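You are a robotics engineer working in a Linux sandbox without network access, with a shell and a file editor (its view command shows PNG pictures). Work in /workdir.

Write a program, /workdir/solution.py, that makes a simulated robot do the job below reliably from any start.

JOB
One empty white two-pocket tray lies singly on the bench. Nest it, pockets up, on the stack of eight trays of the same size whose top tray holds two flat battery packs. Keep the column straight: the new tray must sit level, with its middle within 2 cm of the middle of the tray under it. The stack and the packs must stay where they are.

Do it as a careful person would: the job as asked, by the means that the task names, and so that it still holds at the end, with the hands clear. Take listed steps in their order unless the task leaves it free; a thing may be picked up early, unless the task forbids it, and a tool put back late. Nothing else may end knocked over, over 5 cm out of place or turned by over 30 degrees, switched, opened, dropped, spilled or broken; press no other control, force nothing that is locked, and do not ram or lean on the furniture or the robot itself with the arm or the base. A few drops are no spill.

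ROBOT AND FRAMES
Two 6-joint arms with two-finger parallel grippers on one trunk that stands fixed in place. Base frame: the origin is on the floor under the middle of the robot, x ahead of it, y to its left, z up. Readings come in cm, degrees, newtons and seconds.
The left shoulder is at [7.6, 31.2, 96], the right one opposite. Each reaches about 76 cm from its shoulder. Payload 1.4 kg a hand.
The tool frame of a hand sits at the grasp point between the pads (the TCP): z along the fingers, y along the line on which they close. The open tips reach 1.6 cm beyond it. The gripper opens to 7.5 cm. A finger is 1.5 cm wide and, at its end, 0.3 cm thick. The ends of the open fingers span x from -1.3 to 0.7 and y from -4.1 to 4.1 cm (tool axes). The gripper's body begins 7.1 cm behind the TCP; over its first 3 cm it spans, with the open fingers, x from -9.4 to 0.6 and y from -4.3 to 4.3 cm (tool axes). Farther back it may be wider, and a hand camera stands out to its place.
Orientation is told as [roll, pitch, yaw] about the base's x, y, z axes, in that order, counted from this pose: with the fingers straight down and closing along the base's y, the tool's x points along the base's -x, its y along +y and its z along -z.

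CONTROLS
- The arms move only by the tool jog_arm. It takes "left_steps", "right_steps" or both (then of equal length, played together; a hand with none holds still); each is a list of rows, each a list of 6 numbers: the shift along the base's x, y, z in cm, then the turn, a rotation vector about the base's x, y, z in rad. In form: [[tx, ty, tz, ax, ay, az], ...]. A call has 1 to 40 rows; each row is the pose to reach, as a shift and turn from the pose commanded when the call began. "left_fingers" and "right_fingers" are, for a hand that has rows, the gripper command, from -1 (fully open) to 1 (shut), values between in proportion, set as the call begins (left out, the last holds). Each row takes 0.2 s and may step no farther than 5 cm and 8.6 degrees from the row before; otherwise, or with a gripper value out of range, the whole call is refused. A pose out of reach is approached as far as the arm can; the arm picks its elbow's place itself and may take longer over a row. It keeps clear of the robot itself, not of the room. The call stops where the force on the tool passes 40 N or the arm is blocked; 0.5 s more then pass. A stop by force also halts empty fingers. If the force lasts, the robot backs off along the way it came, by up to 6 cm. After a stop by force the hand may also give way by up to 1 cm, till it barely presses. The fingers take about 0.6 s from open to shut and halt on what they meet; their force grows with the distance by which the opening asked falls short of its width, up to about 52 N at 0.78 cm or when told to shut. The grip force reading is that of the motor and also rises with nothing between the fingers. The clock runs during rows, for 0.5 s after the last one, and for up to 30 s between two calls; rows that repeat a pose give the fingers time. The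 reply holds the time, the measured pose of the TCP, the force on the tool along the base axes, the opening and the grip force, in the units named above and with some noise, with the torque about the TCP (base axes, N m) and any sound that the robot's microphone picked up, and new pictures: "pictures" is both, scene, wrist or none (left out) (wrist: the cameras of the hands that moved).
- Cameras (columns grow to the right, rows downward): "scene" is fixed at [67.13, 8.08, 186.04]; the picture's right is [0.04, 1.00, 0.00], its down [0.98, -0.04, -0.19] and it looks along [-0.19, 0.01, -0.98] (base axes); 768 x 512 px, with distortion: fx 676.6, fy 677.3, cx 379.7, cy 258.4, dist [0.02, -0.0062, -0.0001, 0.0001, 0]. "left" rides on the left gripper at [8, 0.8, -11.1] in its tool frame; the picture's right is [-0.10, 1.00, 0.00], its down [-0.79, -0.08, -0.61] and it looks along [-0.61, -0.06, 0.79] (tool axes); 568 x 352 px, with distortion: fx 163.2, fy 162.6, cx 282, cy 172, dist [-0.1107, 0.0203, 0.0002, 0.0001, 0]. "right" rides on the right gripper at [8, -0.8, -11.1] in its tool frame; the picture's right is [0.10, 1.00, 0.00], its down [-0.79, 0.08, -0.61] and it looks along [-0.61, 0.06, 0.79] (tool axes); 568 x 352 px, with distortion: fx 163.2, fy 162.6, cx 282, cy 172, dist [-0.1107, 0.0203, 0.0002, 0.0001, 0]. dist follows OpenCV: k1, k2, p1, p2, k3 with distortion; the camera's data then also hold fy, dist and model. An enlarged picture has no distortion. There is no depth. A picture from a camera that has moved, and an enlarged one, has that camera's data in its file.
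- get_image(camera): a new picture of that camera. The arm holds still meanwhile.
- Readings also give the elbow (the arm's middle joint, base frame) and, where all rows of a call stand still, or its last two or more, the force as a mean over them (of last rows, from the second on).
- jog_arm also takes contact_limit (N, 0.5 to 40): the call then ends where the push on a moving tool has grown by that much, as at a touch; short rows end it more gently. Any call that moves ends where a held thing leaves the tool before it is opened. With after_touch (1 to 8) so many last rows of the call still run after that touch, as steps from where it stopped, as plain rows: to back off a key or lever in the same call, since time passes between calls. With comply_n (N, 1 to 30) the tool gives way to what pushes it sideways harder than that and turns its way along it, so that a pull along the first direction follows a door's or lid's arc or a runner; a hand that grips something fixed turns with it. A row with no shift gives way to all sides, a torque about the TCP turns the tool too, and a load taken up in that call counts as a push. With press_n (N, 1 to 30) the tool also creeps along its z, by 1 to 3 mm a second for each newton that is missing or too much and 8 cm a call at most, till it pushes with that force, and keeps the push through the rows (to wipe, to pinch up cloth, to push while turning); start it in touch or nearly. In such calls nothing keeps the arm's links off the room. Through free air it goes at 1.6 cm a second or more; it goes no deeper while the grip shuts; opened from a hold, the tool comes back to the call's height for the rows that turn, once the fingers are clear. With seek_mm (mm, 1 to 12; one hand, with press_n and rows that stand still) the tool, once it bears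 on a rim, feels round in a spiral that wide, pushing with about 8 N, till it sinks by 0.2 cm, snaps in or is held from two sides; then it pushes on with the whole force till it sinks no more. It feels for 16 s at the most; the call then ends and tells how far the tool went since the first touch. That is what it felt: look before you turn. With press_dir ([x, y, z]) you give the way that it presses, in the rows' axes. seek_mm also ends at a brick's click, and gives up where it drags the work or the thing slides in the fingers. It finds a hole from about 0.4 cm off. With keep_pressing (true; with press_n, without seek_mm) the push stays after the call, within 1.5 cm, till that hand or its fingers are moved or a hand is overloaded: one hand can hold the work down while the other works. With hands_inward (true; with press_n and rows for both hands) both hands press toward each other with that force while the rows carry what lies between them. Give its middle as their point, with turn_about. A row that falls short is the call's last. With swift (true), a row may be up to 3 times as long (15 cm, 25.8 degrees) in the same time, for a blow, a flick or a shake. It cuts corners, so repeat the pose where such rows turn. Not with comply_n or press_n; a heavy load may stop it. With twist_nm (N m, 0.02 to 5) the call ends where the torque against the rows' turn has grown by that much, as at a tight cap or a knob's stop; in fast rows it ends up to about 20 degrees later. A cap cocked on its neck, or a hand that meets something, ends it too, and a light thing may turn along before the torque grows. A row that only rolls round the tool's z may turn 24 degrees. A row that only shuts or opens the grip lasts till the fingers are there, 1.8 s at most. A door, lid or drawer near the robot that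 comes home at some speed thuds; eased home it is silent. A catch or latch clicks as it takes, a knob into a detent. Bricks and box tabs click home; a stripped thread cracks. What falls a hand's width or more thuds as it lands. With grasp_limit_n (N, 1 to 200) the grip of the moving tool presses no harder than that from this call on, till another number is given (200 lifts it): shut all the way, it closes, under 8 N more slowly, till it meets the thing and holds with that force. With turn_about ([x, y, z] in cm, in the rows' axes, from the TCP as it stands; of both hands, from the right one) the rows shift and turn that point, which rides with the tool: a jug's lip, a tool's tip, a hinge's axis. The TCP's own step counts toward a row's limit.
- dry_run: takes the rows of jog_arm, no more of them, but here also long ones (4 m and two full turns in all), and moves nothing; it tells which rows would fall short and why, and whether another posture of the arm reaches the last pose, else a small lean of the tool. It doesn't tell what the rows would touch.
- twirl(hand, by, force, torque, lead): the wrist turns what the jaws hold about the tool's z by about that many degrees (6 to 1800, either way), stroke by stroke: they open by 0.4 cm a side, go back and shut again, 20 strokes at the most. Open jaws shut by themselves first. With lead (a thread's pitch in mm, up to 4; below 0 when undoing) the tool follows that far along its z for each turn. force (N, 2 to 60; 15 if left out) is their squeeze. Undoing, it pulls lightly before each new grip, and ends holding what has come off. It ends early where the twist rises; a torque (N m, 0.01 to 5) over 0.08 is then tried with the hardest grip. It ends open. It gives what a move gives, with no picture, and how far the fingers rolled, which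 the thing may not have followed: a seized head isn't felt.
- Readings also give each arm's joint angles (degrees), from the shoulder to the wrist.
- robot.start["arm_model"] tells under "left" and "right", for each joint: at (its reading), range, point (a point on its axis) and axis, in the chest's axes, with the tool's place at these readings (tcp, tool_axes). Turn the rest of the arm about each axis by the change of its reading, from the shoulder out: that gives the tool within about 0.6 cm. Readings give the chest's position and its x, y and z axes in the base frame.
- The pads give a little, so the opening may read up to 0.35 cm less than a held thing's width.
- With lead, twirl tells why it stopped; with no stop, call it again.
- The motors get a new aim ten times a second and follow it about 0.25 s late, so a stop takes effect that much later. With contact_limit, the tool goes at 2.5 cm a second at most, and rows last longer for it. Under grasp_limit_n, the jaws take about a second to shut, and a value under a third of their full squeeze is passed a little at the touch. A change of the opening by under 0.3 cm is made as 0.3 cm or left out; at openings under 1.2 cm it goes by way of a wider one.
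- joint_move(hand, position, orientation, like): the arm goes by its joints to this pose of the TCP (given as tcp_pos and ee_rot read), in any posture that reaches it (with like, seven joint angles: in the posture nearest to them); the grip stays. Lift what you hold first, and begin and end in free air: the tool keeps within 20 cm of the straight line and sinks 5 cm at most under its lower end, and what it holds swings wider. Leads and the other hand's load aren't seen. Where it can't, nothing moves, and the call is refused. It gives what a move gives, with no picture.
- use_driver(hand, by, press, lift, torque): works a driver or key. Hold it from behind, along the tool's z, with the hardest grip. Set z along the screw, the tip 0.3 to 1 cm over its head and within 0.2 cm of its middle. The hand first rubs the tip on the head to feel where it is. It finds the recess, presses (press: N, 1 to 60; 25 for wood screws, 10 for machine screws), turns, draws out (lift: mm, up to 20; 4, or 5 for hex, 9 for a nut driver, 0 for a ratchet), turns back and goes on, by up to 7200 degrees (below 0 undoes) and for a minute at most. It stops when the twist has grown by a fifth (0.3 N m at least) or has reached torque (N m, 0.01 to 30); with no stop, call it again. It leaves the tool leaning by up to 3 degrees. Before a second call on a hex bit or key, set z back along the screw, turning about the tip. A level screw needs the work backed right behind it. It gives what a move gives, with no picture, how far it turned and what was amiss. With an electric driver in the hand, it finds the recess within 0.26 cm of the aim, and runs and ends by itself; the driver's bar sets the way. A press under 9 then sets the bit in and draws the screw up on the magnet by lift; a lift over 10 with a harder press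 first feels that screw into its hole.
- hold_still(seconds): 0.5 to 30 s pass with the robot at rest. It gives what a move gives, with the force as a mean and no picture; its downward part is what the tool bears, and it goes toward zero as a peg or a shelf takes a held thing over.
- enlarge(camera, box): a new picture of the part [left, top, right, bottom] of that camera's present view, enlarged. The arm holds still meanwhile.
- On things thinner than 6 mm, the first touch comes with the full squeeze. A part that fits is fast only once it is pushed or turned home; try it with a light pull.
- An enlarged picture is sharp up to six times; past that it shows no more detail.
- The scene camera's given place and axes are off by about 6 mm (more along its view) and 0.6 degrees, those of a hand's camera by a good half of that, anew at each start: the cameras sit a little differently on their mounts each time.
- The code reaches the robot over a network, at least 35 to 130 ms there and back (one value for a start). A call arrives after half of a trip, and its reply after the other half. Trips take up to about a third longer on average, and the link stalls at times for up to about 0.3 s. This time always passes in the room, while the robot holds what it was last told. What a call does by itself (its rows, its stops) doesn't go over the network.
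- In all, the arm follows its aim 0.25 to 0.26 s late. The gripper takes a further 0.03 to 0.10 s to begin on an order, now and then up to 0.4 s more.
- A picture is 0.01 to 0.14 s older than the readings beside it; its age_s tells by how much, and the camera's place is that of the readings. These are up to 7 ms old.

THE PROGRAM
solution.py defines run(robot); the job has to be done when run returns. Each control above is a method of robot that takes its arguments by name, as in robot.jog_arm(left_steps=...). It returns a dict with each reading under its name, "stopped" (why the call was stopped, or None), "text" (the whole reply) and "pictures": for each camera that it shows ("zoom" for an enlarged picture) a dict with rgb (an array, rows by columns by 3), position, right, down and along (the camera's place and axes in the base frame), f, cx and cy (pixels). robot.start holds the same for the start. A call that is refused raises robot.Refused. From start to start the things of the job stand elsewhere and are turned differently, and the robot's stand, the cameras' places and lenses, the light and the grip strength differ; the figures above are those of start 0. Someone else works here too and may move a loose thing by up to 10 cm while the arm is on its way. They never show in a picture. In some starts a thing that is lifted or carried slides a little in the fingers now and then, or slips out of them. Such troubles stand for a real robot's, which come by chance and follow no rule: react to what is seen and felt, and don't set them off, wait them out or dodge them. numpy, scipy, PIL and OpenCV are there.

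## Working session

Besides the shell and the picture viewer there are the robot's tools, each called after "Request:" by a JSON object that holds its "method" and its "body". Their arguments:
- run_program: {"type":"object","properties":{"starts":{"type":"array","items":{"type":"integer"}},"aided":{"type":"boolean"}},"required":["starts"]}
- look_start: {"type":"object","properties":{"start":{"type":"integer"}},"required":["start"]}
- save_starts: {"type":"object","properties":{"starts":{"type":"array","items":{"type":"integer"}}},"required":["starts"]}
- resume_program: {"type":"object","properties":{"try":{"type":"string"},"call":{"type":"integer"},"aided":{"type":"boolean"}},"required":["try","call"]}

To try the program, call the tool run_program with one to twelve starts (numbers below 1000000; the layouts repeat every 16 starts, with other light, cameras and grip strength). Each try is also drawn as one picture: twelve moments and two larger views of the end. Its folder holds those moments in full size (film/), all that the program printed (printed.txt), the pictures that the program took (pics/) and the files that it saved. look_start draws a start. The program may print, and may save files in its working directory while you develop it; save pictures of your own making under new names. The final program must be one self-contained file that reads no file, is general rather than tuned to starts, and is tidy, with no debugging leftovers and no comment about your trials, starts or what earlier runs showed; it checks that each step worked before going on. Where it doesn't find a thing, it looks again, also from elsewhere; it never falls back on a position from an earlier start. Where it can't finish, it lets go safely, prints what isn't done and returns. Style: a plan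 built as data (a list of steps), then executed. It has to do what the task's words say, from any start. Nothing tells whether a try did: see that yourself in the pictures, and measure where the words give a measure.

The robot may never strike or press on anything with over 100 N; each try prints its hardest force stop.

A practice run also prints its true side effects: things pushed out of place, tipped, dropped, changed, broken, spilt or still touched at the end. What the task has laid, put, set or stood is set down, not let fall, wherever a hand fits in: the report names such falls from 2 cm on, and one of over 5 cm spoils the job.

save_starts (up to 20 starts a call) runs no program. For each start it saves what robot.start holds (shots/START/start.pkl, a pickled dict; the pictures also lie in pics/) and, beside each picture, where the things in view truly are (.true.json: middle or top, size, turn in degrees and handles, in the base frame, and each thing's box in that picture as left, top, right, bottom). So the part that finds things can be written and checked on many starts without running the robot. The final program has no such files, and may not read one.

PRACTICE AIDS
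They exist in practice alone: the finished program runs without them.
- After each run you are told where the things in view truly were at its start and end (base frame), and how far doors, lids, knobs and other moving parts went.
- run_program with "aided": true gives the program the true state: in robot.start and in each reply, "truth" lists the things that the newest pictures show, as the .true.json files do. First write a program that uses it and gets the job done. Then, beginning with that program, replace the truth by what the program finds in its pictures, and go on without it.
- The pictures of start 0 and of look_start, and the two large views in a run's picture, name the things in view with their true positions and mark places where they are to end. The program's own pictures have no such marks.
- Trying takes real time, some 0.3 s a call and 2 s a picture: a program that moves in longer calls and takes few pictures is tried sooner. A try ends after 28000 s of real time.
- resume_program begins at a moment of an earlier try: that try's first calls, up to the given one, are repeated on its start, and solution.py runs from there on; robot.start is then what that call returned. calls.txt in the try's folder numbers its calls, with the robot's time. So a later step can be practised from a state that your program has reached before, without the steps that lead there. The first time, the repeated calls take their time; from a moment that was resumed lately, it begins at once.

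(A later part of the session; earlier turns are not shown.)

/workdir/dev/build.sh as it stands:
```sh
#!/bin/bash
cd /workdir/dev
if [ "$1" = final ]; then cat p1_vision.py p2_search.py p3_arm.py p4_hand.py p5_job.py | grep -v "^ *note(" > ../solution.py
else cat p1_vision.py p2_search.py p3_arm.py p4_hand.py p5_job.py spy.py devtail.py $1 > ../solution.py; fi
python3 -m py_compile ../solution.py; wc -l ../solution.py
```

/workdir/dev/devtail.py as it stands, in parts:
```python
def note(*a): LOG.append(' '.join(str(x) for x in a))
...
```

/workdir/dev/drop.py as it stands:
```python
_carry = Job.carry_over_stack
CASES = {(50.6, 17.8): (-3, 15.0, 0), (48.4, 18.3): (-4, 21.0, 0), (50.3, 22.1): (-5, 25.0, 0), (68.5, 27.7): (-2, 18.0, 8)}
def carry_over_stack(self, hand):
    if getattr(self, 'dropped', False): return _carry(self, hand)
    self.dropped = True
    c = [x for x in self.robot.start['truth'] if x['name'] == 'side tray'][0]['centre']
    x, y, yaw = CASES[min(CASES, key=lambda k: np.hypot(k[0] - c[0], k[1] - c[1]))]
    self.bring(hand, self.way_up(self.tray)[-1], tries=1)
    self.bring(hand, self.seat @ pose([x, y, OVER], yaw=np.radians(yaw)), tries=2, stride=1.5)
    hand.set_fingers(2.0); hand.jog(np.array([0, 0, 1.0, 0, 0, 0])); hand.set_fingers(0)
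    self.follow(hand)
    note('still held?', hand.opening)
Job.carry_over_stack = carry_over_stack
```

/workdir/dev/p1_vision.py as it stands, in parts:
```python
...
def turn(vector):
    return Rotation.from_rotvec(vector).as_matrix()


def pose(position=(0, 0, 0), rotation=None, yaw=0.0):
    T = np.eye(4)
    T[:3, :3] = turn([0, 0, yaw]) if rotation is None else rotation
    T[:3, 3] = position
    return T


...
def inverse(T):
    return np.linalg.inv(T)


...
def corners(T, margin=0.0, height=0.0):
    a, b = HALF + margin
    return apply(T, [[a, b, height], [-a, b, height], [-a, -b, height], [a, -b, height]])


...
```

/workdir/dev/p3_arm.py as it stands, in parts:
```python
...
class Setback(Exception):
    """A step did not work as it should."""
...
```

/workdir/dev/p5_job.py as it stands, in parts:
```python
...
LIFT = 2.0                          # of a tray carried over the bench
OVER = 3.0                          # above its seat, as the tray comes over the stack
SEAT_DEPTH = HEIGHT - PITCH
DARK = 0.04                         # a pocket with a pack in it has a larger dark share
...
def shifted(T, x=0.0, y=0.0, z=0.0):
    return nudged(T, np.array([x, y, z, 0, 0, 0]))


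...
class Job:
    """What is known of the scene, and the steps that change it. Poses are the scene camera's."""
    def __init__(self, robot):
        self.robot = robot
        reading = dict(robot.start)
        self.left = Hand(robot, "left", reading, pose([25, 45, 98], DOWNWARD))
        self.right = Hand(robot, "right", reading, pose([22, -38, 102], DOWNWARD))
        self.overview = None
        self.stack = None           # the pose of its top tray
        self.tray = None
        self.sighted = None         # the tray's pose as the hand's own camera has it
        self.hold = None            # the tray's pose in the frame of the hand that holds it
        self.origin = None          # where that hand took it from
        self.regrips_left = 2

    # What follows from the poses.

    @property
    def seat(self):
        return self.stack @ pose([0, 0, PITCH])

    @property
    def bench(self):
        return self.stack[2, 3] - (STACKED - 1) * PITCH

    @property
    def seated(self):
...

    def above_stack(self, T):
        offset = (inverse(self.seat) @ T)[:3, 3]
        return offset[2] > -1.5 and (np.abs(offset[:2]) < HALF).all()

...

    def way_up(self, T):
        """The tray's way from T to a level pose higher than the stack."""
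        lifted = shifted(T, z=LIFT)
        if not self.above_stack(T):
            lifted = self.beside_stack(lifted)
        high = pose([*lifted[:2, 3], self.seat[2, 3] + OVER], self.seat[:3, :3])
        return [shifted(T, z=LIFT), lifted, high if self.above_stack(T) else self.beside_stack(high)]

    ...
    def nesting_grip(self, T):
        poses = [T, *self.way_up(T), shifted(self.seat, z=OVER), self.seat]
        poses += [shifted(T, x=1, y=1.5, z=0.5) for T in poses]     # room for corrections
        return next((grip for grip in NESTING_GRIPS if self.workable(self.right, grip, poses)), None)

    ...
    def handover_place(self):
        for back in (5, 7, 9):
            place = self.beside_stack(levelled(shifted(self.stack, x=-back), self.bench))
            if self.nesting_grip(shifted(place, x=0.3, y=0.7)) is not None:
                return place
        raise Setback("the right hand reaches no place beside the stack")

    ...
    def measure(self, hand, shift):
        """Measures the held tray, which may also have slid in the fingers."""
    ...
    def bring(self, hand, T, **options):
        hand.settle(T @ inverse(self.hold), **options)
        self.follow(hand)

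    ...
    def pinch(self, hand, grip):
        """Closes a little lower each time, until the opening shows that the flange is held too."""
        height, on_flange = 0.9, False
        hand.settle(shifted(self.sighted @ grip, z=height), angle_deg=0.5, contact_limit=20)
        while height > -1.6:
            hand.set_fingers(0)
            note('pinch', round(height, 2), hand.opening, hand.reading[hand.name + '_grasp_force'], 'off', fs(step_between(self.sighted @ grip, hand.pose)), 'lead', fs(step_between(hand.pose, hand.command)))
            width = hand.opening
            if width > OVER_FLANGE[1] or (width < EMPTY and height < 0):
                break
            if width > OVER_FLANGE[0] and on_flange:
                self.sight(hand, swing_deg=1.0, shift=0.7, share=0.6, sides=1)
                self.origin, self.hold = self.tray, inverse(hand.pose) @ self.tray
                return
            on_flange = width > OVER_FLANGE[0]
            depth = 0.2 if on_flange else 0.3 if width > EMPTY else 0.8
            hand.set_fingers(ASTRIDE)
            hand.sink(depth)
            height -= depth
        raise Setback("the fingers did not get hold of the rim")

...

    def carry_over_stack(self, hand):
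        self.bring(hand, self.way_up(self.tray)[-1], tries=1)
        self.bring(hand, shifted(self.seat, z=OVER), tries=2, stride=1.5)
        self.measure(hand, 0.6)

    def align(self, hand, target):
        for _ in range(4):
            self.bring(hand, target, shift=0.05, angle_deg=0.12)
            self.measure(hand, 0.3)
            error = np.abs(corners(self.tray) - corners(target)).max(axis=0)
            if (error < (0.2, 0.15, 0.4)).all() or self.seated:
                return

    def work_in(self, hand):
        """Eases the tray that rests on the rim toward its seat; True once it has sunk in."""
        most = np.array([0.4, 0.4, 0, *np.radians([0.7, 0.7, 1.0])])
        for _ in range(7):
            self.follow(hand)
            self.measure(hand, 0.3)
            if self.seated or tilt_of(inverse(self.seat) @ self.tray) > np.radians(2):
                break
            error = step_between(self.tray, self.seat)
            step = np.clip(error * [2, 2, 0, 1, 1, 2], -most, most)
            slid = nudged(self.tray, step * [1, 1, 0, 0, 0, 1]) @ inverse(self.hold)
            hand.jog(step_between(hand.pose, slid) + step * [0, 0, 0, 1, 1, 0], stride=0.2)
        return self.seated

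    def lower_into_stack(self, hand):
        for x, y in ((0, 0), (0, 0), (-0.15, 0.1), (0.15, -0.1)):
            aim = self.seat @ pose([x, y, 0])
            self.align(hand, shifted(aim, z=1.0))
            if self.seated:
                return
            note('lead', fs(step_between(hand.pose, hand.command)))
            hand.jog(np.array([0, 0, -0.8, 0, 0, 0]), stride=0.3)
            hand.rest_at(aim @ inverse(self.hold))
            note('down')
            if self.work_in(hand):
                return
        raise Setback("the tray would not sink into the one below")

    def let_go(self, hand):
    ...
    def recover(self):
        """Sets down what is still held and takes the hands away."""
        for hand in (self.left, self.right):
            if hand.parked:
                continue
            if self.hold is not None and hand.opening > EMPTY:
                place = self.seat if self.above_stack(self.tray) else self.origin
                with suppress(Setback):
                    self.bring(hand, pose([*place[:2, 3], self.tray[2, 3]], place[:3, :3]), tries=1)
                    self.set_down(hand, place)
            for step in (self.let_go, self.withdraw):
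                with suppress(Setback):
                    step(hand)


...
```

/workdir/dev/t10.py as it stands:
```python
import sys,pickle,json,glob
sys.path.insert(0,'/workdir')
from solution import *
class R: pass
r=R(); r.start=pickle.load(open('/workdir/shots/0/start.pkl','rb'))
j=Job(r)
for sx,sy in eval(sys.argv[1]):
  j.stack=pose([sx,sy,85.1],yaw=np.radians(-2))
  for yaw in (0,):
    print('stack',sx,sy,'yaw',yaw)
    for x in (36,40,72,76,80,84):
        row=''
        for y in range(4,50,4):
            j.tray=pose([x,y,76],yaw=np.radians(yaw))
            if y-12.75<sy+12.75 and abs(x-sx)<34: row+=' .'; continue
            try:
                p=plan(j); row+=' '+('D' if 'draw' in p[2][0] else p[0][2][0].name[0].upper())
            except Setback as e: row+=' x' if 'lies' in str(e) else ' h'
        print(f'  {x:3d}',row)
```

View /workdir/pics/two104.png

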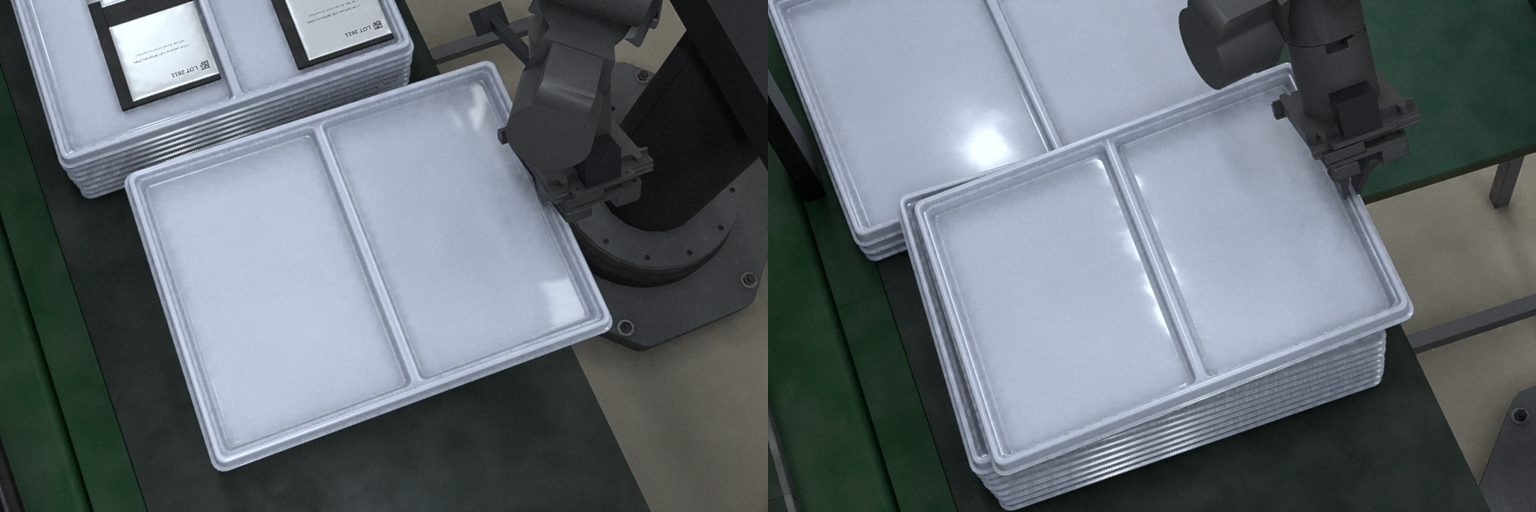

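```bash
cd /workdir/dev && python3 - <<'E'
p=open('p5_job.py').read()
def rep(a,b):
    global p
    assert p.count(a)==1,(a,p.count(a)); p=p.replace(a,b)
rep("OVER = 3.0                          # above its seat, as the tray comes over the stack\n",
"OVER = 4.0                          # above its seat, as the tray comes over the stack\nRAISED = np.radians(4.5)            # its far end meanwhile, which droops if it slides in the grip\n")
old=p[p.index('    @property\n    def seated('):p.index('    def above_stack(')]
rep(old,'''    def corner_offsets(self, target):
        return corners(inverse(target) @ self.tray) - corners(np.eye(4))

    @property
    def seated(self):
        """Whether all four corners have sunk into the tray below."""
        offsets = self.corner_offsets(self.seat)
        return (np.abs(offsets[:, 2]).max() < 0.65 * SEAT_DEPTH
                and np.linalg.norm(offsets[:, :2].mean(axis=0)) < 1.2)

    @property
    def snagged(self):
        """Whether a corner hangs in the stack while the tray is well off its seat."""
        offsets = self.corner_offsets(self.seat)
        return offsets[:, 2].min() < SEAT_DEPTH and np.abs(offsets[:, :2]).max() > 0.6

''')
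rep('''    def way_up(self, T):
        """The tray's way from T to a level pose higher than the stack."""
''','''    def aloft(self, T):
        """The pose above T in which the tray clears the stack."""
        return pose([*T[:2, 3], self.seat[2, 3] + OVER], self.seat[:3, :3] @ turn([0, -RAISED, 0]))

    def way_up(self, T):
''')
rep("        high = pose([*lifted[:2, 3], self.seat[2, 3] + OVER], self.seat[:3, :3])\n","        high = self.aloft(lifted)\n")
rep("poses = [T, *self.way_up(T), shifted(self.seat, z=OVER), self.seat]","poses = [T, *self.way_up(T), self.aloft(self.seat), self.seat]")
old=p[p.index('    def carry_over_stack('):p.index('    def work_in(')]
rep(old,'''    def carry_over_stack(self, hand):
        target = self.aloft(self.seat)
        for _ in range(4):
            self.bring(hand, self.way_up(self.tray)[-1], tries=1)
            self.bring(hand, target, tries=2, stride=1.5)
            self.measure(hand, 0.6)
            if np.abs(self.corner_offsets(target)).max() < 1.0:
                return
        raise Setback("the tray does not stay put in the fingers")

    def align(self, hand, target):
        for _ in range(5):
            if self.snagged:
                note('>> snagged')
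                self.carry_over_stack(hand)
            self.bring(hand, target, shift=0.05, angle_deg=0.12)
            self.measure(hand, 0.3)
            if (np.abs(self.corner_offsets(target)) < (0.2, 0.15, 0.4)).all() or self.seated:
                return

''')
rep("for x, y in ((0, 0), (0, 0), (-0.15, 0.1), (0.15, -0.1)):","for x, y in ((0, 0), (-0.1, 0.05), (0.1, -0.05)):")
rep('''        raise Setback("the tray would not sink into the one below")
''','''        self.refuge = self.handover_place()     # off the stack, so that this is measured anew
        for T in (self.tray, self.refuge):
            self.bring(hand, self.aloft(T), tries=2, stride=1.5)
        raise Setback("the tray would not sink into the one below")
''')
rep("self.origin = None          # where that hand took it from","self.refuge = None          # where that hand puts it back if a step fails")
rep("self.origin, self.hold = self.tray","self.refuge, self.hold = self.tray")
rep("else self.origin","else self.refuge")
open('p5_job.py','w').write(p)
E
sed -i 's/self.seat @ pose(\[x, y, OVER\]/self.seat @ pose([x, y, 3.0]/' drop.py
./build.sh final; cd ..; sed -i "s/(36,40,72,76,80,84)/(40,44,48,52,56,60,72)/" dev/t10.py
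(python3 dev/t10.py "[(49.0,-18.2),(66.9,-18.0)]" > /tmp/a.txt & python3 dev/t10.py "[(49.4,-24.7),(61.9,-24.7)]" > /tmp/b.txt; wait); paste /tmp/a.txt /tmp/b.txt
cat > dev/shear.py <<'E'
_low = Job.lower_into_stack
def lower_into_stack(self, hand):
    if not getattr(self, 'fooled', False):
        self.fooled = True
        self.stack = shifted(self.stack, x=-0.8)
    return _low(self, hand)
Job.lower_into_stack = lower_into_stack
E
./dev/build.sh shear.py
```

```text
947 ../solution.py
stack 49.0 -18.2 yaw 0	stack 49.4 -24.7 yaw 0
   40  . R R R R R L L L L D D	   40  R R R R R R L L L L D D
   44  . R R R R R L L L L L D	   44  R R R R R R L L L L L D
   48  . L L R R L L L L L L D	   48  L R R R R L L L L L L D
   52  . L L R L L L L L L L D	   52  L R R R L L L L L L L D
   56  . L L R L L L L L L L L	   56  L R R R L L L L L L L L
   60  . L L L L L L L L L L L	   60  L R R L L L L L L L L L
   72  . L L L L L L L L L L L	   72  L L L L L L L L L L L L
stack 66.9 -18.0 yaw 0	stack 61.9 -24.7 yaw 0
   40  . R R R R R L L L L L L	   40  R R R R R R L L L L D D
   44  . R R R R R L L L L L L	   44  R R R R R R L L L L L D
   48  . R R R R L L L L L L L	   48  R R R R R L L L L L L D
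   52  . R R R L L L L L L L L	   52  R R R R L L L L L L L D
   56  . R R R L L L L L L L L	   56  R R R R L L L L L L L L
   60  . R R L L L L L L L L L	   60  L R R L L L L L L L L L
   72  . L L L L L L L L L L L	   72  L L L L L L L L L L L L
1009 ../solution.py
```

Request:
{"method": "run_program", "body": {"starts": [104,101,107], "aided": true}}

```text
start 104: the program ran to its end; ended at 325 s after 302 calls; force stops 0; side effects: none; picture: runs/028_start104/film.png
truly, at the start (base frame, cm): side tray middle [63.4, 19.3, 76.8], turned -90.0 degrees; left tray middle [60.4, -18.7, 85.9], turned -92.0 degrees; plain battery pack middle [49.6, -17.1, 85.7], turned -92.0 degrees; laid tape strip middle [53.4, -22.5, 86.0], turned -92.0 degrees; lead of pack b one zero two middle [55.7, -24.8, 85.6], turned to -0.8 degrees (shut 0.0, open 90.0); battery tray middle [60.4, -18.7, 84.6], turned -92.0 degrees; battery tray middle [60.3, -18.7, 83.3], turned -92.0 degrees; battery tray middle [60.4, -18.7, 82.0], turned -92.0 degrees; battery tray middle [60.3, -18.7, 80.7], turned -92.0 degrees; battery tray middle [60.2, -18.7, 79.4], turned -91.0 degrees; battery tray middle [60.2, -18.7, 78.1], turned -92.0 degrees; battery tray middle [60.2, -18.7, 76.8], turned -92.0 degrees; plain battery pack middle [66.0, -19.3, 85.7], turned -92.0 degrees; laid tape strip middle [69.8, -24.6, 86.0], turned -92.0 degrees
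truly, at the end (base frame, cm): side tray middle [60.3, -18.8, 87.3], turned -92.0 degrees; left tray middle [60.4, -18.7, 85.9], turned -92.0 degrees; plain battery pack middle [49.6, -17.1, 85.7], turned -92.0 degrees; laid tape strip middle [53.4, -22.5, 86.0], turned -92.0 degrees
truly, parts that move: lead of pack b one zero two turns from 0 (shut) to 90 (open) degrees: -0.8 at the start, -1.1 to -0.8 on the way, -1.1 at the end; lead of pack b one zero one turns from 0 (shut) to 90 (open) degrees: -0.8 at the start, -1.1 to -0.8 on the way, -1.1 at the end
Could not carry the tray into the right hand's reach: stopped in row 5 (left hand): the held thing left the tool; the commanded pose is now the measured one.
Could not carry the tray into the right hand's reach: stopped in row 1 (left hand): the held thing left the tool; the commanded pose is now the measured one.
Could not lower it into the stack: the tray would not sink into the one below.
The tray is nested on the stack.

start 101: the program ran to its end; ended at 291 s after 261 calls; force stops 0; side effects: none; picture: runs/028_start101/film.png
truly, at the start (base frame, cm): side tray middle [44.7, 19.7, 76.8], turned -90.0 degrees; left tray middle [50.4, -18.7, 85.9], turned -92.0 degrees; plain battery pack middle [39.6, -17.1, 85.7], turned -92.0 degrees; laid tape strip middle [43.4, -22.5, 86.0], turned -92.0 degrees; lead of pack b one zero two middle [45.7, -24.8, 85.6], turned to -0.8 degrees (shut 0.0, open 90.0); battery tray middle [50.4, -18.7, 84.6], turned -92.0 degrees; battery tray middle [50.3, -18.7, 83.3], turned -92.0 degrees; battery tray middle [50.4, -18.7, 82.0], turned -92.0 degrees; battery tray middle [50.3, -18.7, 80.7], turned -92.0 degrees; battery tray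 middle [50.2, -18.7, 79.4], turned -91.0 degrees; battery tray middle [50.2, -18.7, 78.1], turned -92.0 degrees; plain battery pack middle [56.0, -19.3, 85.7], turned -92.0 degrees; battery tray middle [50.2, -18.7, 76.8], turned -92.0 degrees; laid tape strip middle [59.8, -24.6, 86.0], turned -92.0 degrees; lead of pack b one zero one middle [62.0, -26.9, 85.6], turned to -0.8 degrees (shut 0.0, open 90.0)
truly, at the end (base frame, cm): side tray middle [50.3, -18.8, 87.3], turned -92.0 degrees; left tray middle [50.4, -18.7, 85.9], turned -92.0 degrees; laid tape strip middle [43.5, -22.5, 86.0], turned -92.0 degrees; plain battery pack middle [39.7, -17.1, 85.7], turned -92.0 degrees; battery tray middle [50.4, -18.7, 84.6], turned -92.0 degrees; battery tray middle [50.3, -18.7, 83.3], turned -92.0 degrees; large tray middle [52.9, -48.1, 79.5], turned -88.0 degrees; battery tray middle [50.4, -18.7, 82.0], turned -92.0 degrees; large battery tray middle [52.8, -48.0, 78.1], turned -87.0 degrees; battery tray middle [50.3, -18.7, 80.7], turned -92.0 degrees; large battery tray middle [52.7, -48.0, 76.8], turned -87.0 degrees; battery tray middle [50.2, -18.7, 79.4], turned -91.0 degrees; battery tray middle [50.2, -18.7, 78.1], turned -92.0 degrees; plain battery pack middle [56.0, -19.3, 85.7], turned -92.0 degrees; battery tray middle [50.2, -18.7, 76.8], turned -92.0 degrees; laid tape strip middle [59.8, -24.6, 86.0], turned -92.0 degrees
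truly, parts that move: lead of pack b one zero two turns from 0 (shut) to 90 (open) degrees: -0.8 at the start, -1.1 to -0.8 on the way, -1.1 at the end; lead of pack b one zero one turns from 0 (shut) to 90 (open) degrees: -0.8 at the start, -1.2 to -0.8 on the way, -1.2 at the end
Could not lift the tray: stopped in row 8 (right hand): the held thing left the tool; the commanded pose is now the measured one.
Could not lower it into the stack: the tray would not sink into the one below.
Could not lift the tray: stopped in row 2 (right hand): the held thing left the tool; the commanded pose is now the measured one.
The tray is nested on the stack.

start 107: the program ran to its end; ended at 261 s after 245 calls; force stops 0; side effects: none; picture: runs/028_start107/film.png
truly, at the start (base frame, cm): side tray middle [57.9, 20.5, 76.8], turned -90.0 degrees; left tray middle [65.4, -18.7, 85.9], turned -92.0 degrees; plain battery pack middle [54.6, -17.2, 85.7], turned -92.0 degrees; laid tape strip middle [58.4, -22.5, 86.0], turned -92.0 degrees; lead of pack b one zero two middle [60.7, -24.8, 85.6], turned to -0.8 degrees (shut 0.0, open 90.0); battery tray middle [65.4, -18.7, 84.6], turned -92.0 degrees; battery tray middle [65.3, -18.7, 83.3], turned -92.0 degrees; battery tray middle [65.4, -18.7, 82.0], turned -92.0 degrees; battery tray middle [65.3, -18.7, 80.7], turned -92.0 degrees; battery tray middle [65.2, -18.7, 79.4], turned -91.0 degrees; battery tray middle [65.1, -18.7, 78.1], turned -92.0 degrees; battery tray middle [65.2, -18.7, 76.8], turned -92.0 degrees; plain battery pack middle [71.0, -19.3, 85.7], turned -92.0 degrees
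truly, at the end (base frame, cm): side tray middle [65.2, -18.8, 87.3], turned -92.0 degrees; left tray middle [65.4, -18.7, 85.9], turned -92.0 degrees; plain battery pack middle [54.6, -17.2, 85.7], turned -92.0 degrees
truly, parts that move: lead of pack b one zero two turns from 0 (shut) to 90 (open) degrees: -0.8 at the start, -1.1 to -0.8 on the way, -1.1 at the end; lead of pack b one zero one turns from 0 (shut) to 90 (open) degrees: -0.8 at the start, -1.1 to -0.8 on the way, -1.1 at the end
Could not lower it into the stack: the tray would not sink into the one below.
The tray is nested on the stack.
```

```bash
cd /workdir && for s in 104 101 107; do echo == $s; awk '/^lead/{skip=1} /^>>|^truth/{skip=0} !skip' runs/028_start$s/notes.txt | grep -E "^  m|^>>|^truth" | sed 's/chg.*| rel/rel/' | cut -c1-130; done
```

```text
== 104
truth [63.4, 19.3, 76.8] 0 [76.0, 77.7]
>> Could not carry the tray into the right hand's reach: stopped in row 5 (left hand): the held thing left the tool; the commanded
truth [60.8, 16.7, 76.8] 1 [76.0, 77.7]
>> Could not carry the tray into the right hand's reach: stopped in row 1 (left hand): the held thing left the tool; the commanded
truth [59.8, 16.8, 76.8] 1 [76.0, 77.7]
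truth [55.2, 10.8, 76.8] -2 [76.0, 77.7]
  m 43 0 rel -5.63 29.94 4.38 1.25 -5.86 -0.13 | [55.7, 11.3, 91.9] -2 [88.9, 94.8] 1.14
  m 42 0 rel -0.28 -0.08 2.80 0.25 -0.71 -0.17 | [60.1, -18.8, 90.0] -2 [89.0, 91.1] 0.85
  m 42 0 rel -0.02 -0.36 4.37 -0.21 -4.85 -0.21 | [60.3, -19.1, 91.7] -2 [89.3, 94.0] 0.85
  m 41 0 rel 0.21 0.12 1.04 0.07 -0.11 0.03 | [59.8, -18.6, 88.3] -2 [87.4, 89.2] 0.85
  m 41 0 rel -0.06 0.05 0.87 -0.06 0.21 0.06 | [59.6, -18.7, 88.1] -2 [87.2, 89.1] 0.85
>> Could not lower it into the stack: the tray would not sink into the one below.
truth [54.7, 10.8, 76.8] -2 [76.0, 77.7]
  m 42 0 rel -6.01 29.93 4.90 1.47 -5.91 -0.34 | [55.3, 11.3, 92.4] -2 [89.4, 95.4] 1.14
  m 42 0 rel -0.27 0.06 2.92 0.28 -1.12 -0.08 | [60.1, -18.7, 90.2] -2 [89.0, 91.4] 0.85
  m 42 0 rel -0.02 -0.37 4.34 0.09 -4.86 -0.54 | [60.3, -19.1, 91.6] -2 [89.3, 93.9] 0.85
  m 42 0 rel -0.06 0.46 0.91 0.36 0.19 0.65 | [60.4, -18.3, 88.2] -1 [87.1, 89.2] 0.85
  m 40 0 rel 0.01 -0.01 0.77 -0.14 0.22 0.00 | [60.4, -18.7, 88.0] -2 [87.0, 89.0] 0.85
truth [60.3, -18.8, 87.3] -2 [86.4, 88.2]
>> The tray is nested on the stack.
== 101
truth [44.7, 19.7, 76.8] 0 [76.0, 77.7]
>> Could not lift the tray: stopped in row 8 (right hand): the held thing left the tool; the commanded pose is now the measured on
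truth [44.3, 20.5, 76.8] 2 [76.0, 77.7]
  m 44 0 rel -7.47 39.09 4.30 1.64 -5.86 -0.57 | [44.1, 20.5, 91.6] -2 [88.7, 94.6] 1.14
  m 42 0 rel 0.32 -0.91 3.72 -3.15 -3.05 0.94 | [50.7, -19.6, 91.0] -1 [88.5, 93.4] 1.14
  m 42 0 rel -0.14 -0.20 3.78 0.18 -4.15 -0.11 | [50.2, -18.9, 91.0] -2 [88.9, 93.2] 1.14
  m 42 0 rel 0.10 0.21 0.75 0.25 0.01 0.15 | [49.7, -18.5, 88.0] -2 [87.1, 88.9] 1.14
  m 42 0 rel -0.06 0.08 0.94 0.07 0.04 0.06 | [49.5, -18.6, 88.2] -2 [87.3, 89.1] 1.14
>> Could not lower it into the stack: the tray would not sink into the one below.
truth [44.3, 11.6, 76.8] -3 [76.0, 77.7]
>> Could not lift the tray: stopped in row 2 (right hand): the held thing left the tool; the commanded pose is now the measured on
truth [44.4, 10.8, 76.8] -3 [76.0, 77.7]
  m 44 0 rel -6.95 30.11 4.62 1.39 -5.94 -0.39 | [44.4, 11.5, 91.9] -2 [89.0, 94.8] 1.14
  m 42 0 rel 0.25 -0.72 2.50 -1.37 -0.75 1.06 | [50.6, -19.4, 89.7] -1 [88.3, 91.0] 0.84
  m 43 0 rel 0.01 -0.24 4.11 0.26 -4.38 -0.45 | [50.4, -18.9, 91.4] -2 [89.2, 93.6] 0.84
  m 42 0 rel 0.14 0.17 0.94 0.07 0.03 0.17 | [50.6, -18.5, 88.2] -2 [87.3, 89.1] 0.84
  m 42 0 rel -0.03 -0.02 0.97 0.15 -0.02 -0.04 | [50.4, -18.7, 88.2] -2 [87.3, 89.1] 0.84
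truth [50.3, -18.8, 87.3] -2 [86.4, 88.2]
>> The tray is nested on the stack.
== 107
truth [57.9, 20.5, 76.8] 0 [76.0, 77.7]
truth [60.5, 11.4, 76.8] -2 [76.0, 77.7]
  m 42 0 rel -5.39 29.69 4.97 1.33 -6.53 -1.05 | [60.8, 11.0, 92.4] -3 [89.4, 95.4] 1.15
  m 38 0 rel -0.01 -0.14 3.42 -2.12 -2.88 2.03 | [65.4, -18.9, 90.7] 0 [88.5, 92.8] 1.15
  m 39 0 rel 0.06 -0.33 4.29 0.08 -4.60 -0.51 | [65.4, -19.1, 91.5] -2 [89.4, 93.7] 1.15
  m 39 0 rel 0.15 0.05 0.61 0.26 -0.30 0.11 | [64.8, -18.7, 87.8] -2 [87.0, 88.7] 1.15
  m 38 0 rel 0.04 0.04 0.92 -0.16 0.04 -0.23 | [64.7, -18.7, 88.2] -2 [87.2, 89.1] 1.15
>> Could not lower it into the stack: the tray would not sink into the one below.
truth [59.2, 10.7, 76.8] -4 [76.0, 77.7]
  m 42 0 rel -6.49 30.23 5.56 0.99 -5.84 -0.93 | [60.0, 11.4, 93.0] -3 [90.3, 95.7] 1.15
  m 40 0 rel -0.54 0.31 3.52 -2.06 -2.93 2.30 | [64.9, -18.4, 90.8] 0 [88.6, 92.9] 1.15
  m 40 0 rel -0.02 -0.07 4.08 0.16 -4.49 -0.18 | [65.3, -18.8, 91.4] -2 [89.2, 93.5] 1.15
  m 40 0 rel -0.10 0.04 0.42 0.23 0.19 0.10 | [65.3, -18.7, 87.7] -2 [86.7, 88.7] 1.15
  m 41 0 rel 0.13 -0.10 1.13 -0.11 -0.28 -0.16 | [65.5, -18.8, 88.4] -2 [87.5, 89.3] 1.15
  m 41 0 rel -0.02 0.01 1.12 0.06 -0.12 0.09 | [65.4, -18.7, 88.4] -2 [87.5, 89.3] 1.15
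truth [65.2, -18.8, 87.3] -2 [86.4, 88.2]
>> The tray is nested on the stack.
```

```bash
cd /workdir && ./dev/build.sh final && cp solution.py dev/final_v2.py && awk 'length>106{print FILENAME":"FNR": "length}' solution.py; grep -n "note\|truth" solution.py
```

```text
947 ../solution.py
```

Request:
{"method": "run_program", "body": {"starts": [108,109,110,111,112,113,114,115,120,133]}}

```text
start 108: the program ran to its end; ended at 137 s after 115 calls; force stops 0; side effects: none; picture: runs/029_start108/film.png
truly, at the start (base frame, cm): side tray middle [46.0, 29.3, 76.8], turned -90.0 degrees; left tray middle [50.4, -18.7, 85.9], turned -92.0 degrees; plain battery pack middle [39.6, -17.2, 85.7], turned -92.0 degrees; laid tape strip middle [43.4, -22.5, 86.0], turned -92.0 degrees; lead of pack b one zero two middle [45.7, -24.8, 85.6], turned to -0.8 degrees (shut 0.0, open 90.0); battery tray middle [50.4, -18.7, 84.6], turned -92.0 degrees; battery tray middle [50.3, -18.7, 83.3], turned -92.0 degrees; battery tray middle [50.4, -18.7, 82.0], turned -92.0 degrees; battery tray middle [50.3, -18.7, 80.7], turned -92.0 degrees; battery tray middle [50.2, -18.7, 79.4], turned -91.0 degrees; battery tray middle [50.1, -18.7, 78.1], turned -92.0 degrees; battery tray middle [50.2, -18.7, 76.8], turned -92.0 degrees; plain battery pack middle [56.0, -19.3, 85.7], turned -92.0 degrees; laid tape strip middle [59.8, -24.6, 86.0], turned -92.0 degrees; lead of pack b one zero one middle [62.0, -26.9, 85.6], turned to -0.8 degrees (shut 0.0, open 90.0)
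truly, at the end (base frame, cm): side tray middle [50.2, -18.8, 87.3], turned -92.0 degrees; left tray middle [50.4, -18.7, 85.9], turned -92.0 degrees; battery tray middle [50.4, -18.7, 84.6], turned -92.0 degrees; battery tray middle [50.3, -18.7, 83.3], turned -92.0 degrees; large tray middle [52.9, -48.1, 79.5], turned -88.0 degrees; battery tray middle [50.4, -18.7, 82.0], turned -92.0 degrees; large battery tray middle [52.8, -48.0, 78.1], turned -87.0 degrees; battery tray middle [50.3, -18.7, 80.7], turned -92.0 degrees; large battery tray middle [52.7, -48.0, 76.8], turned -88.0 degrees; battery tray middle [50.2, -18.7, 79.4], turned -91.0 degrees; battery tray middle [50.1, -18.7, 78.1], turned -92.0 degrees; plain battery pack middle [56.0, -19.3, 85.7], turned -92.0 degrees; battery tray middle [50.2, -18.7, 76.8], turned -92.0 degrees
truly, parts that move: lead of pack b one zero two turns from 0 (shut) to 90 (open) degrees: -0.8 at the start, -0.8 to -0.8 on the way, -0.8 at the end; lead of pack b one zero one turns from 0 (shut) to 90 (open) degrees: -0.8 at the start, -0.8 to -0.8 on the way, -0.8 at the end
The tray is nested on the stack.

start 109: the program ran to its end; ended at 134 s after 109 calls; force stops 0; side effects: none; picture: runs/029_start109/film.png
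truly, at the start (base frame, cm): side tray middle [57.2, 24.8, 76.8], turned -90.0 degrees; left tray middle [55.4, -18.7, 85.9], turned -92.0 degrees; plain battery pack middle [44.6, -17.1, 85.7], turned -92.0 degrees; laid tape strip middle [48.4, -22.5, 86.0], turned -92.0 degrees; lead of pack b one zero two middle [50.7, -24.8, 85.6], turned to -0.8 degrees (shut 0.0, open 90.0); battery tray middle [55.4, -18.7, 84.6], turned -92.0 degrees; battery tray middle [55.3, -18.7, 83.3], turned -92.0 degrees; battery tray middle [55.4, -18.7, 82.0], turned -92.0 degrees; battery tray middle [55.3, -18.7, 80.7], turned -92.0 degrees; battery tray middle [55.2, -18.7, 79.4], turned -91.0 degrees; battery tray middle [55.2, -18.7, 78.1], turned -92.0 degrees; battery tray middle [55.2, -18.7, 76.8], turned -92.0 degrees; plain battery pack middle [61.0, -19.3, 85.7], turned -92.0 degrees; laid tape strip middle [64.8, -24.6, 86.0], turned -92.0 degrees
truly, at the end (base frame, cm): side tray middle [55.3, -18.7, 87.3], turned -92.0 degrees; left tray middle [55.4, -18.7, 85.9], turned -92.0 degrees; battery tray middle [55.4, -18.7, 84.6], turned -92.0 degrees; battery tray middle [55.3, -18.7, 83.3], turned -92.0 degrees; large tray middle [57.9, -48.1, 79.5], turned -88.0 degrees; battery tray middle [55.4, -18.7, 82.0], turned -92.0 degrees; battery tray middle [55.3, -18.7, 80.7], turned -92.0 degrees; large battery tray middle [57.8, -48.0, 78.1], turned -87.0 degrees
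truly, parts that move: lead of pack b one zero two turns from 0 (shut) to 90 (open) degrees: -0.8 at the start, -0.8 to -0.8 on the way, -0.8 at the end; lead of pack b one zero one turns from 0 (shut) to 90 (open) degrees: -0.8 at the start, -0.8 to -0.8 on the way, -0.8 at the end
The tray is nested on the stack.

start 110: the program ran to its end; ended at 174 s after 145 calls; force stops 0; side effects: none; picture: runs/029_start110/film.png
truly, at the start (base frame, cm): side tray middle [50.3, 22.1, 76.8], turned -90.0 degrees; left tray middle [55.4, -18.7, 85.9], turned -92.0 degrees; plain battery pack middle [44.6, -17.2, 85.7], turned -92.0 degrees; laid tape strip middle [48.4, -22.5, 86.0], turned -92.0 degrees; lead of pack b one zero two middle [50.7, -24.8, 85.6], turned to -0.8 degrees (shut 0.0, open 90.0); battery tray middle [55.4, -18.7, 84.6], turned -92.0 degrees; battery tray middle [55.3, -18.7, 83.3], turned -92.0 degrees; battery tray middle [55.4, -18.7, 82.0], turned -92.0 degrees; battery tray middle [55.3, -18.7, 80.7], turned -92.0 degrees; battery tray middle [55.2, -18.7, 79.4], turned -91.0 degrees; battery tray middle [55.1, -18.7, 78.1], turned -92.0 degrees; plain battery pack middle [61.0, -19.3, 85.7], turned -92.0 degrees; battery tray middle [55.2, -18.7, 76.8], turned -92.0 degrees; laid tape strip middle [64.8, -24.6, 86.0], turned -92.0 degrees
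truly, at the end (base frame, cm): side tray middle [55.3, -18.8, 87.3], turned -92.0 degrees; left tray middle [55.4, -18.7, 85.9], turned -92.0 degrees; laid tape strip middle [48.4, -22.5, 86.0], turned -92.0 degrees; plain battery pack middle [44.7, -17.2, 85.7], turned -92.0 degrees; battery tray middle [55.4, -18.7, 84.6], turned -92.0 degrees; battery tray middle [55.3, -18.7, 83.3], turned -92.0 degrees; battery tray middle [55.4, -18.7, 82.0], turned -92.0 degrees; large tray middle [57.9, -48.1, 79.5], turned -88.0 degrees; battery tray middle [55.3, -18.7, 80.7], turned -92.0 degrees; large battery tray middle [57.8, -48.0, 78.1], turned -87.0 degrees; battery tray middle [55.2, -18.7, 79.4], turned -91.0 degrees
truly, parts that move: lead of pack b one zero two turns from 0 (shut) to 90 (open) degrees: -0.8 at the start, -0.8 to -0.8 on the way, -0.8 at the end; lead of pack b one zero one turns from 0 (shut) to 90 (open) degrees: -0.8 at the start, -0.8 to -0.8 on the way, -0.8 at the end
Could not carry the tray into the right hand's reach: stopped in row 1 (left hand): the held thing left the tool; the commanded pose is now the measured one.
The tray is nested on the stack.

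start 111: the program ran to its end; ended at 138 s after 120 calls; force stops 0; side effects: none; picture: runs/029_start111/film.png
truly, at the start (base frame, cm): side tray middle [68.5, 27.7, 76.8], turned -90.0 degrees; left tray middle [60.4, -18.7, 85.9], turned -92.0 degrees; plain battery pack middle [49.6, -17.1, 85.7], turned -92.0 degrees; laid tape strip middle [53.4, -22.5, 86.0], turned -92.0 degrees; lead of pack b one zero two middle [55.7, -24.8, 85.6], turned to -0.8 degrees (shut 0.0, open 90.0); battery tray middle [60.4, -18.7, 84.6], turned -92.0 degrees; battery tray middle [60.3, -18.7, 83.3], turned -92.0 degrees; battery tray middle [60.4, -18.7, 82.0], turned -92.0 degrees; battery tray middle [60.3, -18.7, 80.7], turned -92.0 degrees; battery tray middle [60.2, -18.7, 79.4], turned -91.0 degrees; battery tray middle [60.2, -18.7, 78.1], turned -92.0 degrees; battery tray middle [60.2, -18.7, 76.8], turned -92.0 degrees; plain battery pack middle [66.0, -19.3, 85.7], turned -92.0 degrees; laid tape strip middle [69.8, -24.6, 86.0], turned -92.0 degrees
truly, at the end (base frame, cm): side tray middle [60.2, -18.7, 87.3], turned -92.0 degrees; left tray middle [60.4, -18.7, 85.9], turned -92.0 degrees
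truly, parts that move: lead of pack b one zero two turns from 0 (shut) to 90 (open) degrees: -0.8 at the start, -0.8 to -0.8 on the way, -0.8 at the end; lead of pack b one zero one turns from 0 (shut) to 90 (open) degrees: -0.8 at the start, -0.8 to -0.8 on the way, -0.8 at the end
The tray is nested on the stack.

start 112: the program ran to its end; ended at 131 s after 110 calls; force stops 0; side effects: none; picture: runs/029_start112/film.png
truly, at the start (base frame, cm): side tray middle [60.7, 27.2, 76.8], turned -90.0 degrees; left tray middle [55.4, -18.7, 85.9], turned -92.0 degrees; plain battery pack middle [44.6, -17.1, 85.7], turned -92.0 degrees; laid tape strip middle [48.4, -22.5, 86.0], turned -92.0 degrees; lead of pack b one zero two middle [50.7, -24.8, 85.6], turned to -0.8 degrees (shut 0.0, open 90.0); battery tray middle [55.4, -18.7, 84.6], turned -92.0 degrees; battery tray middle [55.3, -18.7, 83.3], turned -92.0 degrees; battery tray middle [55.4, -18.7, 82.0], turned -92.0 degrees; battery tray middle [55.3, -18.7, 80.7], turned -92.0 degrees; battery tray middle [55.2, -18.7, 79.4], turned -91.0 degrees; battery tray middle [55.2, -18.7, 78.1], turned -92.0 degrees; battery tray middle [55.2, -18.7, 76.8], turned -92.0 degrees; plain battery pack middle [61.0, -19.3, 85.7], turned -92.0 degrees; laid tape strip middle [64.8, -24.6, 86.0], turned -92.0 degrees
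truly, at the end (base frame, cm): side tray middle [55.2, -18.7, 87.3], turned -92.0 degrees; left tray middle [55.4, -18.7, 85.9], turned -92.0 degrees; battery tray middle [55.4, -18.7, 84.6], turned -92.0 degrees; battery tray middle [55.3, -18.7, 83.3], turned -92.0 degrees; battery tray middle [55.4, -18.7, 82.0], turned -92.0 degrees; large tray middle [57.9, -48.1, 79.5], turned -88.0 degrees; battery tray middle [55.3, -18.7, 80.7], turned -92.0 degrees; large battery tray middle [57.8, -48.0, 78.1], turned -87.0 degrees; battery tray middle [55.2, -18.7, 79.4], turned -91.0 degrees
truly, parts that move: lead of pack b one zero two turns from 0 (shut) to 90 (open) degrees: -0.8 at the start, -0.8 to -0.8 on the way, -0.8 at the end; lead of pack b one zero one turns from 0 (shut) to 90 (open) degrees: -0.8 at the start, -0.8 to -0.8 on the way, -0.8 at the end
The tray is nested on the stack.

start 113: the program ran to its end; ended at 115 s after 104 calls; force stops 0; side effects: none; picture: runs/029_start113/film.png
truly, at the start (base frame, cm): side tray middle [66.0, 25.6, 76.8], turned -90.0 degrees; left tray middle [60.4, -18.7, 85.9], turned -92.0 degrees; plain battery pack middle [49.6, -17.2, 85.7], turned -92.0 degrees; laid tape strip middle [53.4, -22.5, 86.0], turned -92.0 degrees; lead of pack b one zero two middle [55.7, -24.8, 85.6], turned to -0.8 degrees (shut 0.0, open 90.0); battery tray middle [60.4, -18.7, 84.6], turned -92.0 degrees; battery tray middle [60.3, -18.7, 83.3], turned -92.0 degrees; battery tray middle [60.4, -18.7, 82.0], turned -92.0 degrees; battery tray middle [60.3, -18.7, 80.7], turned -92.0 degrees; battery tray middle [60.2, -18.7, 79.4], turned -91.0 degrees; battery tray middle [60.1, -18.7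, 78.1], turned -92.0 degrees; battery tray middle [60.2, -18.7, 76.8], turned -92.0 degrees; plain battery pack middle [66.0, -19.3, 85.7], turned -92.0 degrees
truly, at the end (base frame, cm): side tray middle [60.3, -18.8, 87.3], turned -92.0 degrees; left tray middle [60.4, -18.7, 85.9], turned -92.0 degrees
truly, parts that move: lead of pack b one zero two turns from 0 (shut) to 90 (open) degrees: -0.8 at the start, -0.8 to -0.8 on the way, -0.8 at the end; lead of pack b one zero one turns from 0 (shut) to 90 (open) degrees: -0.8 at the start, -0.8 to -0.8 on the way, -0.8 at the end
The tray is nested on the stack.

start 114: the program ran to its end; ended at 153 s after 126 calls; force stops 0; side effects: none; picture: runs/029_start114/film.png
truly, at the start (base frame, cm): side tray middle [52.0, 21.0, 76.8], turned -90.0 degrees; left tray middle [50.4, -23.7, 85.9], turned -92.0 degrees; plain battery pack middle [39.6, -22.2, 85.7], turned -92.0 degrees; laid tape strip middle [43.4, -27.5, 86.0], turned -92.0 degrees; lead of pack b one zero two middle [45.7, -29.8, 85.6], turned to -0.8 degrees (shut 0.0, open 90.0); battery tray middle [50.4, -23.7, 84.6], turned -92.0 degrees; battery tray middle [50.3, -23.7, 83.3], turned -92.0 degrees; battery tray middle [50.4, -23.7, 82.0], turned -92.0 degrees; battery tray middle [50.3, -23.7, 80.7], turned -92.0 degrees; battery tray middle [50.2, -23.7, 79.4], turned -91.0 degrees; battery tray middle [50.1, -23.7, 78.1], turned -92.0 degrees; plain battery pack middle [56.0, -24.3, 85.7], turned -92.0 degrees; battery tray middle [50.2, -23.7, 76.8], turned -92.0 degrees; laid tape strip middle [59.8, -29.6, 86.0], turned -92.0 degrees; lead of pack b one zero one middle [62.0, -31.9, 85.6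], turned to -0.8 degrees (shut 0.0, open 90.0)
truly, at the end (base frame, cm): side tray middle [50.4, -23.7, 87.3], turned -92.0 degrees; left tray middle [50.4, -23.7, 85.9], turned -92.0 degrees; battery tray middle [50.4, -23.7, 84.6], turned -92.0 degrees; battery tray middle [50.3, -23.7, 83.3], turned -92.0 degrees; battery tray middle [50.4, -23.7, 82.0], turned -92.0 degrees; battery tray middle [50.3, -23.7, 80.7], turned -92.0 degrees; battery tray middle [50.2, -23.7, 79.4], turned -91.0 degrees; battery tray middle [50.2, -23.7, 78.1], turned -92.0 degrees; battery tray middle [50.2, -23.7, 76.8], turned -92.0 degrees; large tray middle [52.9, -53.1, 79.5], turned -88.0 degrees; large battery tray middle [52.8, -53.0, 78.1], turned -87.0 degrees; large battery tray middle [52.7, -53.0, 76.8], turned -88.0 degrees
truly, parts that move: lead of pack b one zero two turns from 0 (shut) to 90 (open) degrees: -0.8 at the start, -0.9 to -0.8 on the way, -0.9 at the end; lead of pack b one zero one turns from 0 (shut) to 90 (open) degrees: -0.8 at the start, -0.9 to -0.8 on the way, -0.9 at the end
Could not reach for the tray: the tray is no longer where it was seen.
The tray is nested on the stack.

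start 115: the program ran to its end; ended at 71 s after 68 calls; force stops 0; side effects: none; picture: runs/029_start115/film.png
truly, at the start (base frame, cm): side tray middle [48.4, 18.3, 76.8], turned -90.0 degrees; left tray middle [55.4, -18.7, 85.9], turned -92.0 degrees; plain battery pack middle [44.6, -17.2, 85.7], turned -92.0 degrees; laid tape strip middle [48.4, -22.5, 86.0], turned -92.0 degrees; lead of pack b one zero two middle [50.7, -24.8, 85.6], turned to -0.8 degrees (shut 0.0, open 90.0); battery tray middle [55.4, -18.7, 84.6], turned -92.0 degrees; battery tray middle [55.3, -18.7, 83.3], turned -92.0 degrees; battery tray middle [55.4, -18.7, 82.0], turned -92.0 degrees; battery tray middle [55.3, -18.7, 80.7], turned -92.0 degrees; battery tray middle [55.2, -18.7, 79.4], turned -91.0 degrees; battery tray middle [55.1, -18.7, 78.1], turned -92.0 degrees; plain battery pack middle [61.0, -19.3, 85.7], turned -92.0 degrees; battery tray middle [55.2, -18.7, 76.8], turned -92.0 degrees; laid tape strip middle [64.8, -24.6, 86.0], turned -92.0 degrees; lead of pack b one zero one middle [67.0, -26.9, 85.6], turned to -0.8 degrees (shut 0.0, open 90.0)
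truly, at the end (base frame, cm): side tray middle [55.2, -18.8, 87.3], turned -92.0 degrees; left tray middle [55.4, -18.7, 85.9], turned -92.0 degrees; laid tape strip middle [48.4, -22.5, 86.0], turned -92.0 degrees; plain battery pack middle [44.6, -17.2, 85.7], turned -92.0 degrees; battery tray middle [55.4, -18.7, 84.6], turned -92.0 degrees; battery tray middle [55.3, -18.7, 83.3], turned -92.0 degrees; battery tray middle [55.4, -18.7, 82.0], turned -92.0 degrees; large tray middle [57.9, -48.1, 79.5], turned -88.0 degrees; battery tray middle [55.3, -18.7, 80.7], turned -92.0 degrees; large battery tray middle [57.8, -48.0, 78.1], turned -87.0 degrees; battery tray middle [55.2, -18.7, 79.4], turned -91.0 degrees
truly, parts that move: lead of pack b one zero two turns from 0 (shut) to 90 (open) degrees: -0.8 at the start, -0.8 to -0.8 on the way, -0.8 at the end; lead of pack b one zero one turns from 0 (shut) to 90 (open) degrees: -0.8 at the start, -0.8 to -0.8 on the way, -0.8 at the end
The tray is nested on the stack.

start 120: the program ran to its end; ended at 119 s after 99 calls; force stops 0; side effects: none; picture: runs/029_start120/film.png
truly, at the start (base frame, cm): side tray middle [63.4, 19.3, 76.8], turned -90.0 degrees; left tray middle [60.4, -18.7, 85.9], turned -92.0 degrees; plain battery pack middle [49.6, -17.2, 85.7], turned -92.0 degrees; laid tape strip middle [53.4, -22.5, 86.0], turned -92.0 degrees; lead of pack b one zero two middle [55.7, -24.8, 85.6], turned to -0.8 degrees (shut 0.0, open 90.0); battery tray middle [60.4, -18.7, 84.6], turned -92.0 degrees; battery tray middle [60.3, -18.7, 83.3], turned -92.0 degrees; battery tray middle [60.4, -18.7, 82.0], turned -92.0 degrees; battery tray middle [60.3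, -18.7, 80.7], turned -92.0 degrees; battery tray middle [60.2, -18.7, 79.4], turned -91.0 degrees; battery tray middle [60.1, -18.7, 78.1], turned -92.0 degrees; battery tray middle [60.2, -18.7, 76.8], turned -92.0 degrees
truly, at the end (base frame, cm): side tray middle [60.2, -18.7, 87.3], turned -92.0 degrees; left tray middle [60.4, -18.7, 85.9], turned -92.0 degrees
truly, parts that move: lead of pack b one zero two turns from 0 (shut) to 90 (open) degrees: -0.8 at the start, -0.8 to -0.8 on the way, -0.8 at the end; lead of pack b one zero one turns from 0 (shut) to 90 (open) degrees: -0.8 at the start, -0.8 to -0.8 on the way, -0.8 at the end
The tray is nested on the stack.

start 133: the program ran to its end; ended at 154 s after 127 calls; force stops 0; side effects: none; picture: runs/029_start133/film.png
truly, at the start (base frame, cm): side tray middle [44.7, 19.7, 76.8], turned -90.0 degrees; left tray middle [50.4, -18.7, 85.9], turned -92.0 degrees; plain battery pack middle [39.6, -17.2, 85.7], turned -92.0 degrees; laid tape strip middle [43.4, -22.5, 86.0], turned -92.0 degrees; lead of pack b one zero two middle [45.7, -24.8, 85.6], turned to -0.8 degrees (shut 0.0, open 90.0); battery tray middle [50.4, -18.7, 84.6], turned -92.0 degrees; battery tray middle [50.3, -18.7, 83.3], turned -92.0 degrees; battery tray middle [50.4, -18.7, 82.0], turned -92.0 degrees; battery tray middle [50.3, -18.7, 80.7], turned -92.0 degrees; battery tray middle [50.2, -18.7, 79.4], turned -91.0 degrees; battery tray middle [50.1, -18.7, 78.1], turned -92.0 degrees; plain battery pack middle [56.0, -19.3, 85.7], turned -92.0 degrees; battery tray middle [50.2, -18.7, 76.8], turned -92.0 degrees; laid tape strip middle [59.8, -24.6, 86.0], turned -92.0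 degrees; lead of pack b one zero one middle [62.0, -26.9, 85.6], turned to -0.8 degrees (shut 0.0, open 90.0); large tray middle [52.9, -48.1, 79.5], turned -88.0 degrees
truly, at the end (base frame, cm): side tray middle [50.6, -18.8, 87.3], turned -92.0 degrees; left tray middle [50.4, -18.7, 85.9], turned -92.0 degrees; laid tape strip middle [43.5, -22.5, 86.0], turned -92.0 degrees; plain battery pack middle [39.7, -17.1, 85.7], turned -92.0 degrees; battery tray middle [50.4, -18.7, 84.6], turned -92.0 degrees; battery tray middle [50.3, -18.7, 83.3], turned -92.0 degrees; large tray middle [52.9, -48.1, 79.5], turned -88.0 degrees; battery tray middle [50.4, -18.7, 82.0], turned -92.0 degrees; large battery tray middle [52.8, -48.0, 78.1], turned -87.0 degrees; battery tray middle [50.3, -18.7, 80.7], turned -92.0 degrees; large battery tray middle [52.7, -48.0, 76.8], turned -88.0 degrees; battery tray middle [50.2, -18.7, 79.4], turned -91.0 degrees; battery tray middle [50.2, -18.7, 78.1], turned -92.0 degrees; plain battery pack middle [56.0, -19.3, 85.7], turned -92.0 degrees; battery tray middle [50.2, -18.7, 76.8], turned -92.0 degrees; laid tape strip middle [59.8, -24.6, 86.0], turned -92.0 degrees
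truly, parts that move: lead of pack b one zero two turns from 0 (shut) to 90 (open) degrees: -0.8 at the start, -0.8 to -0.8 on the way, -0.8 at the end; lead of pack b one zero one turns from 0 (shut) to 90 (open) degrees: -0.8 at the start, -0.8 to -0.8 on the way, -0.8 at the end
Could not reach for the tray: the tray is no longer where it was seen.
The tray is nested on the stack.
```

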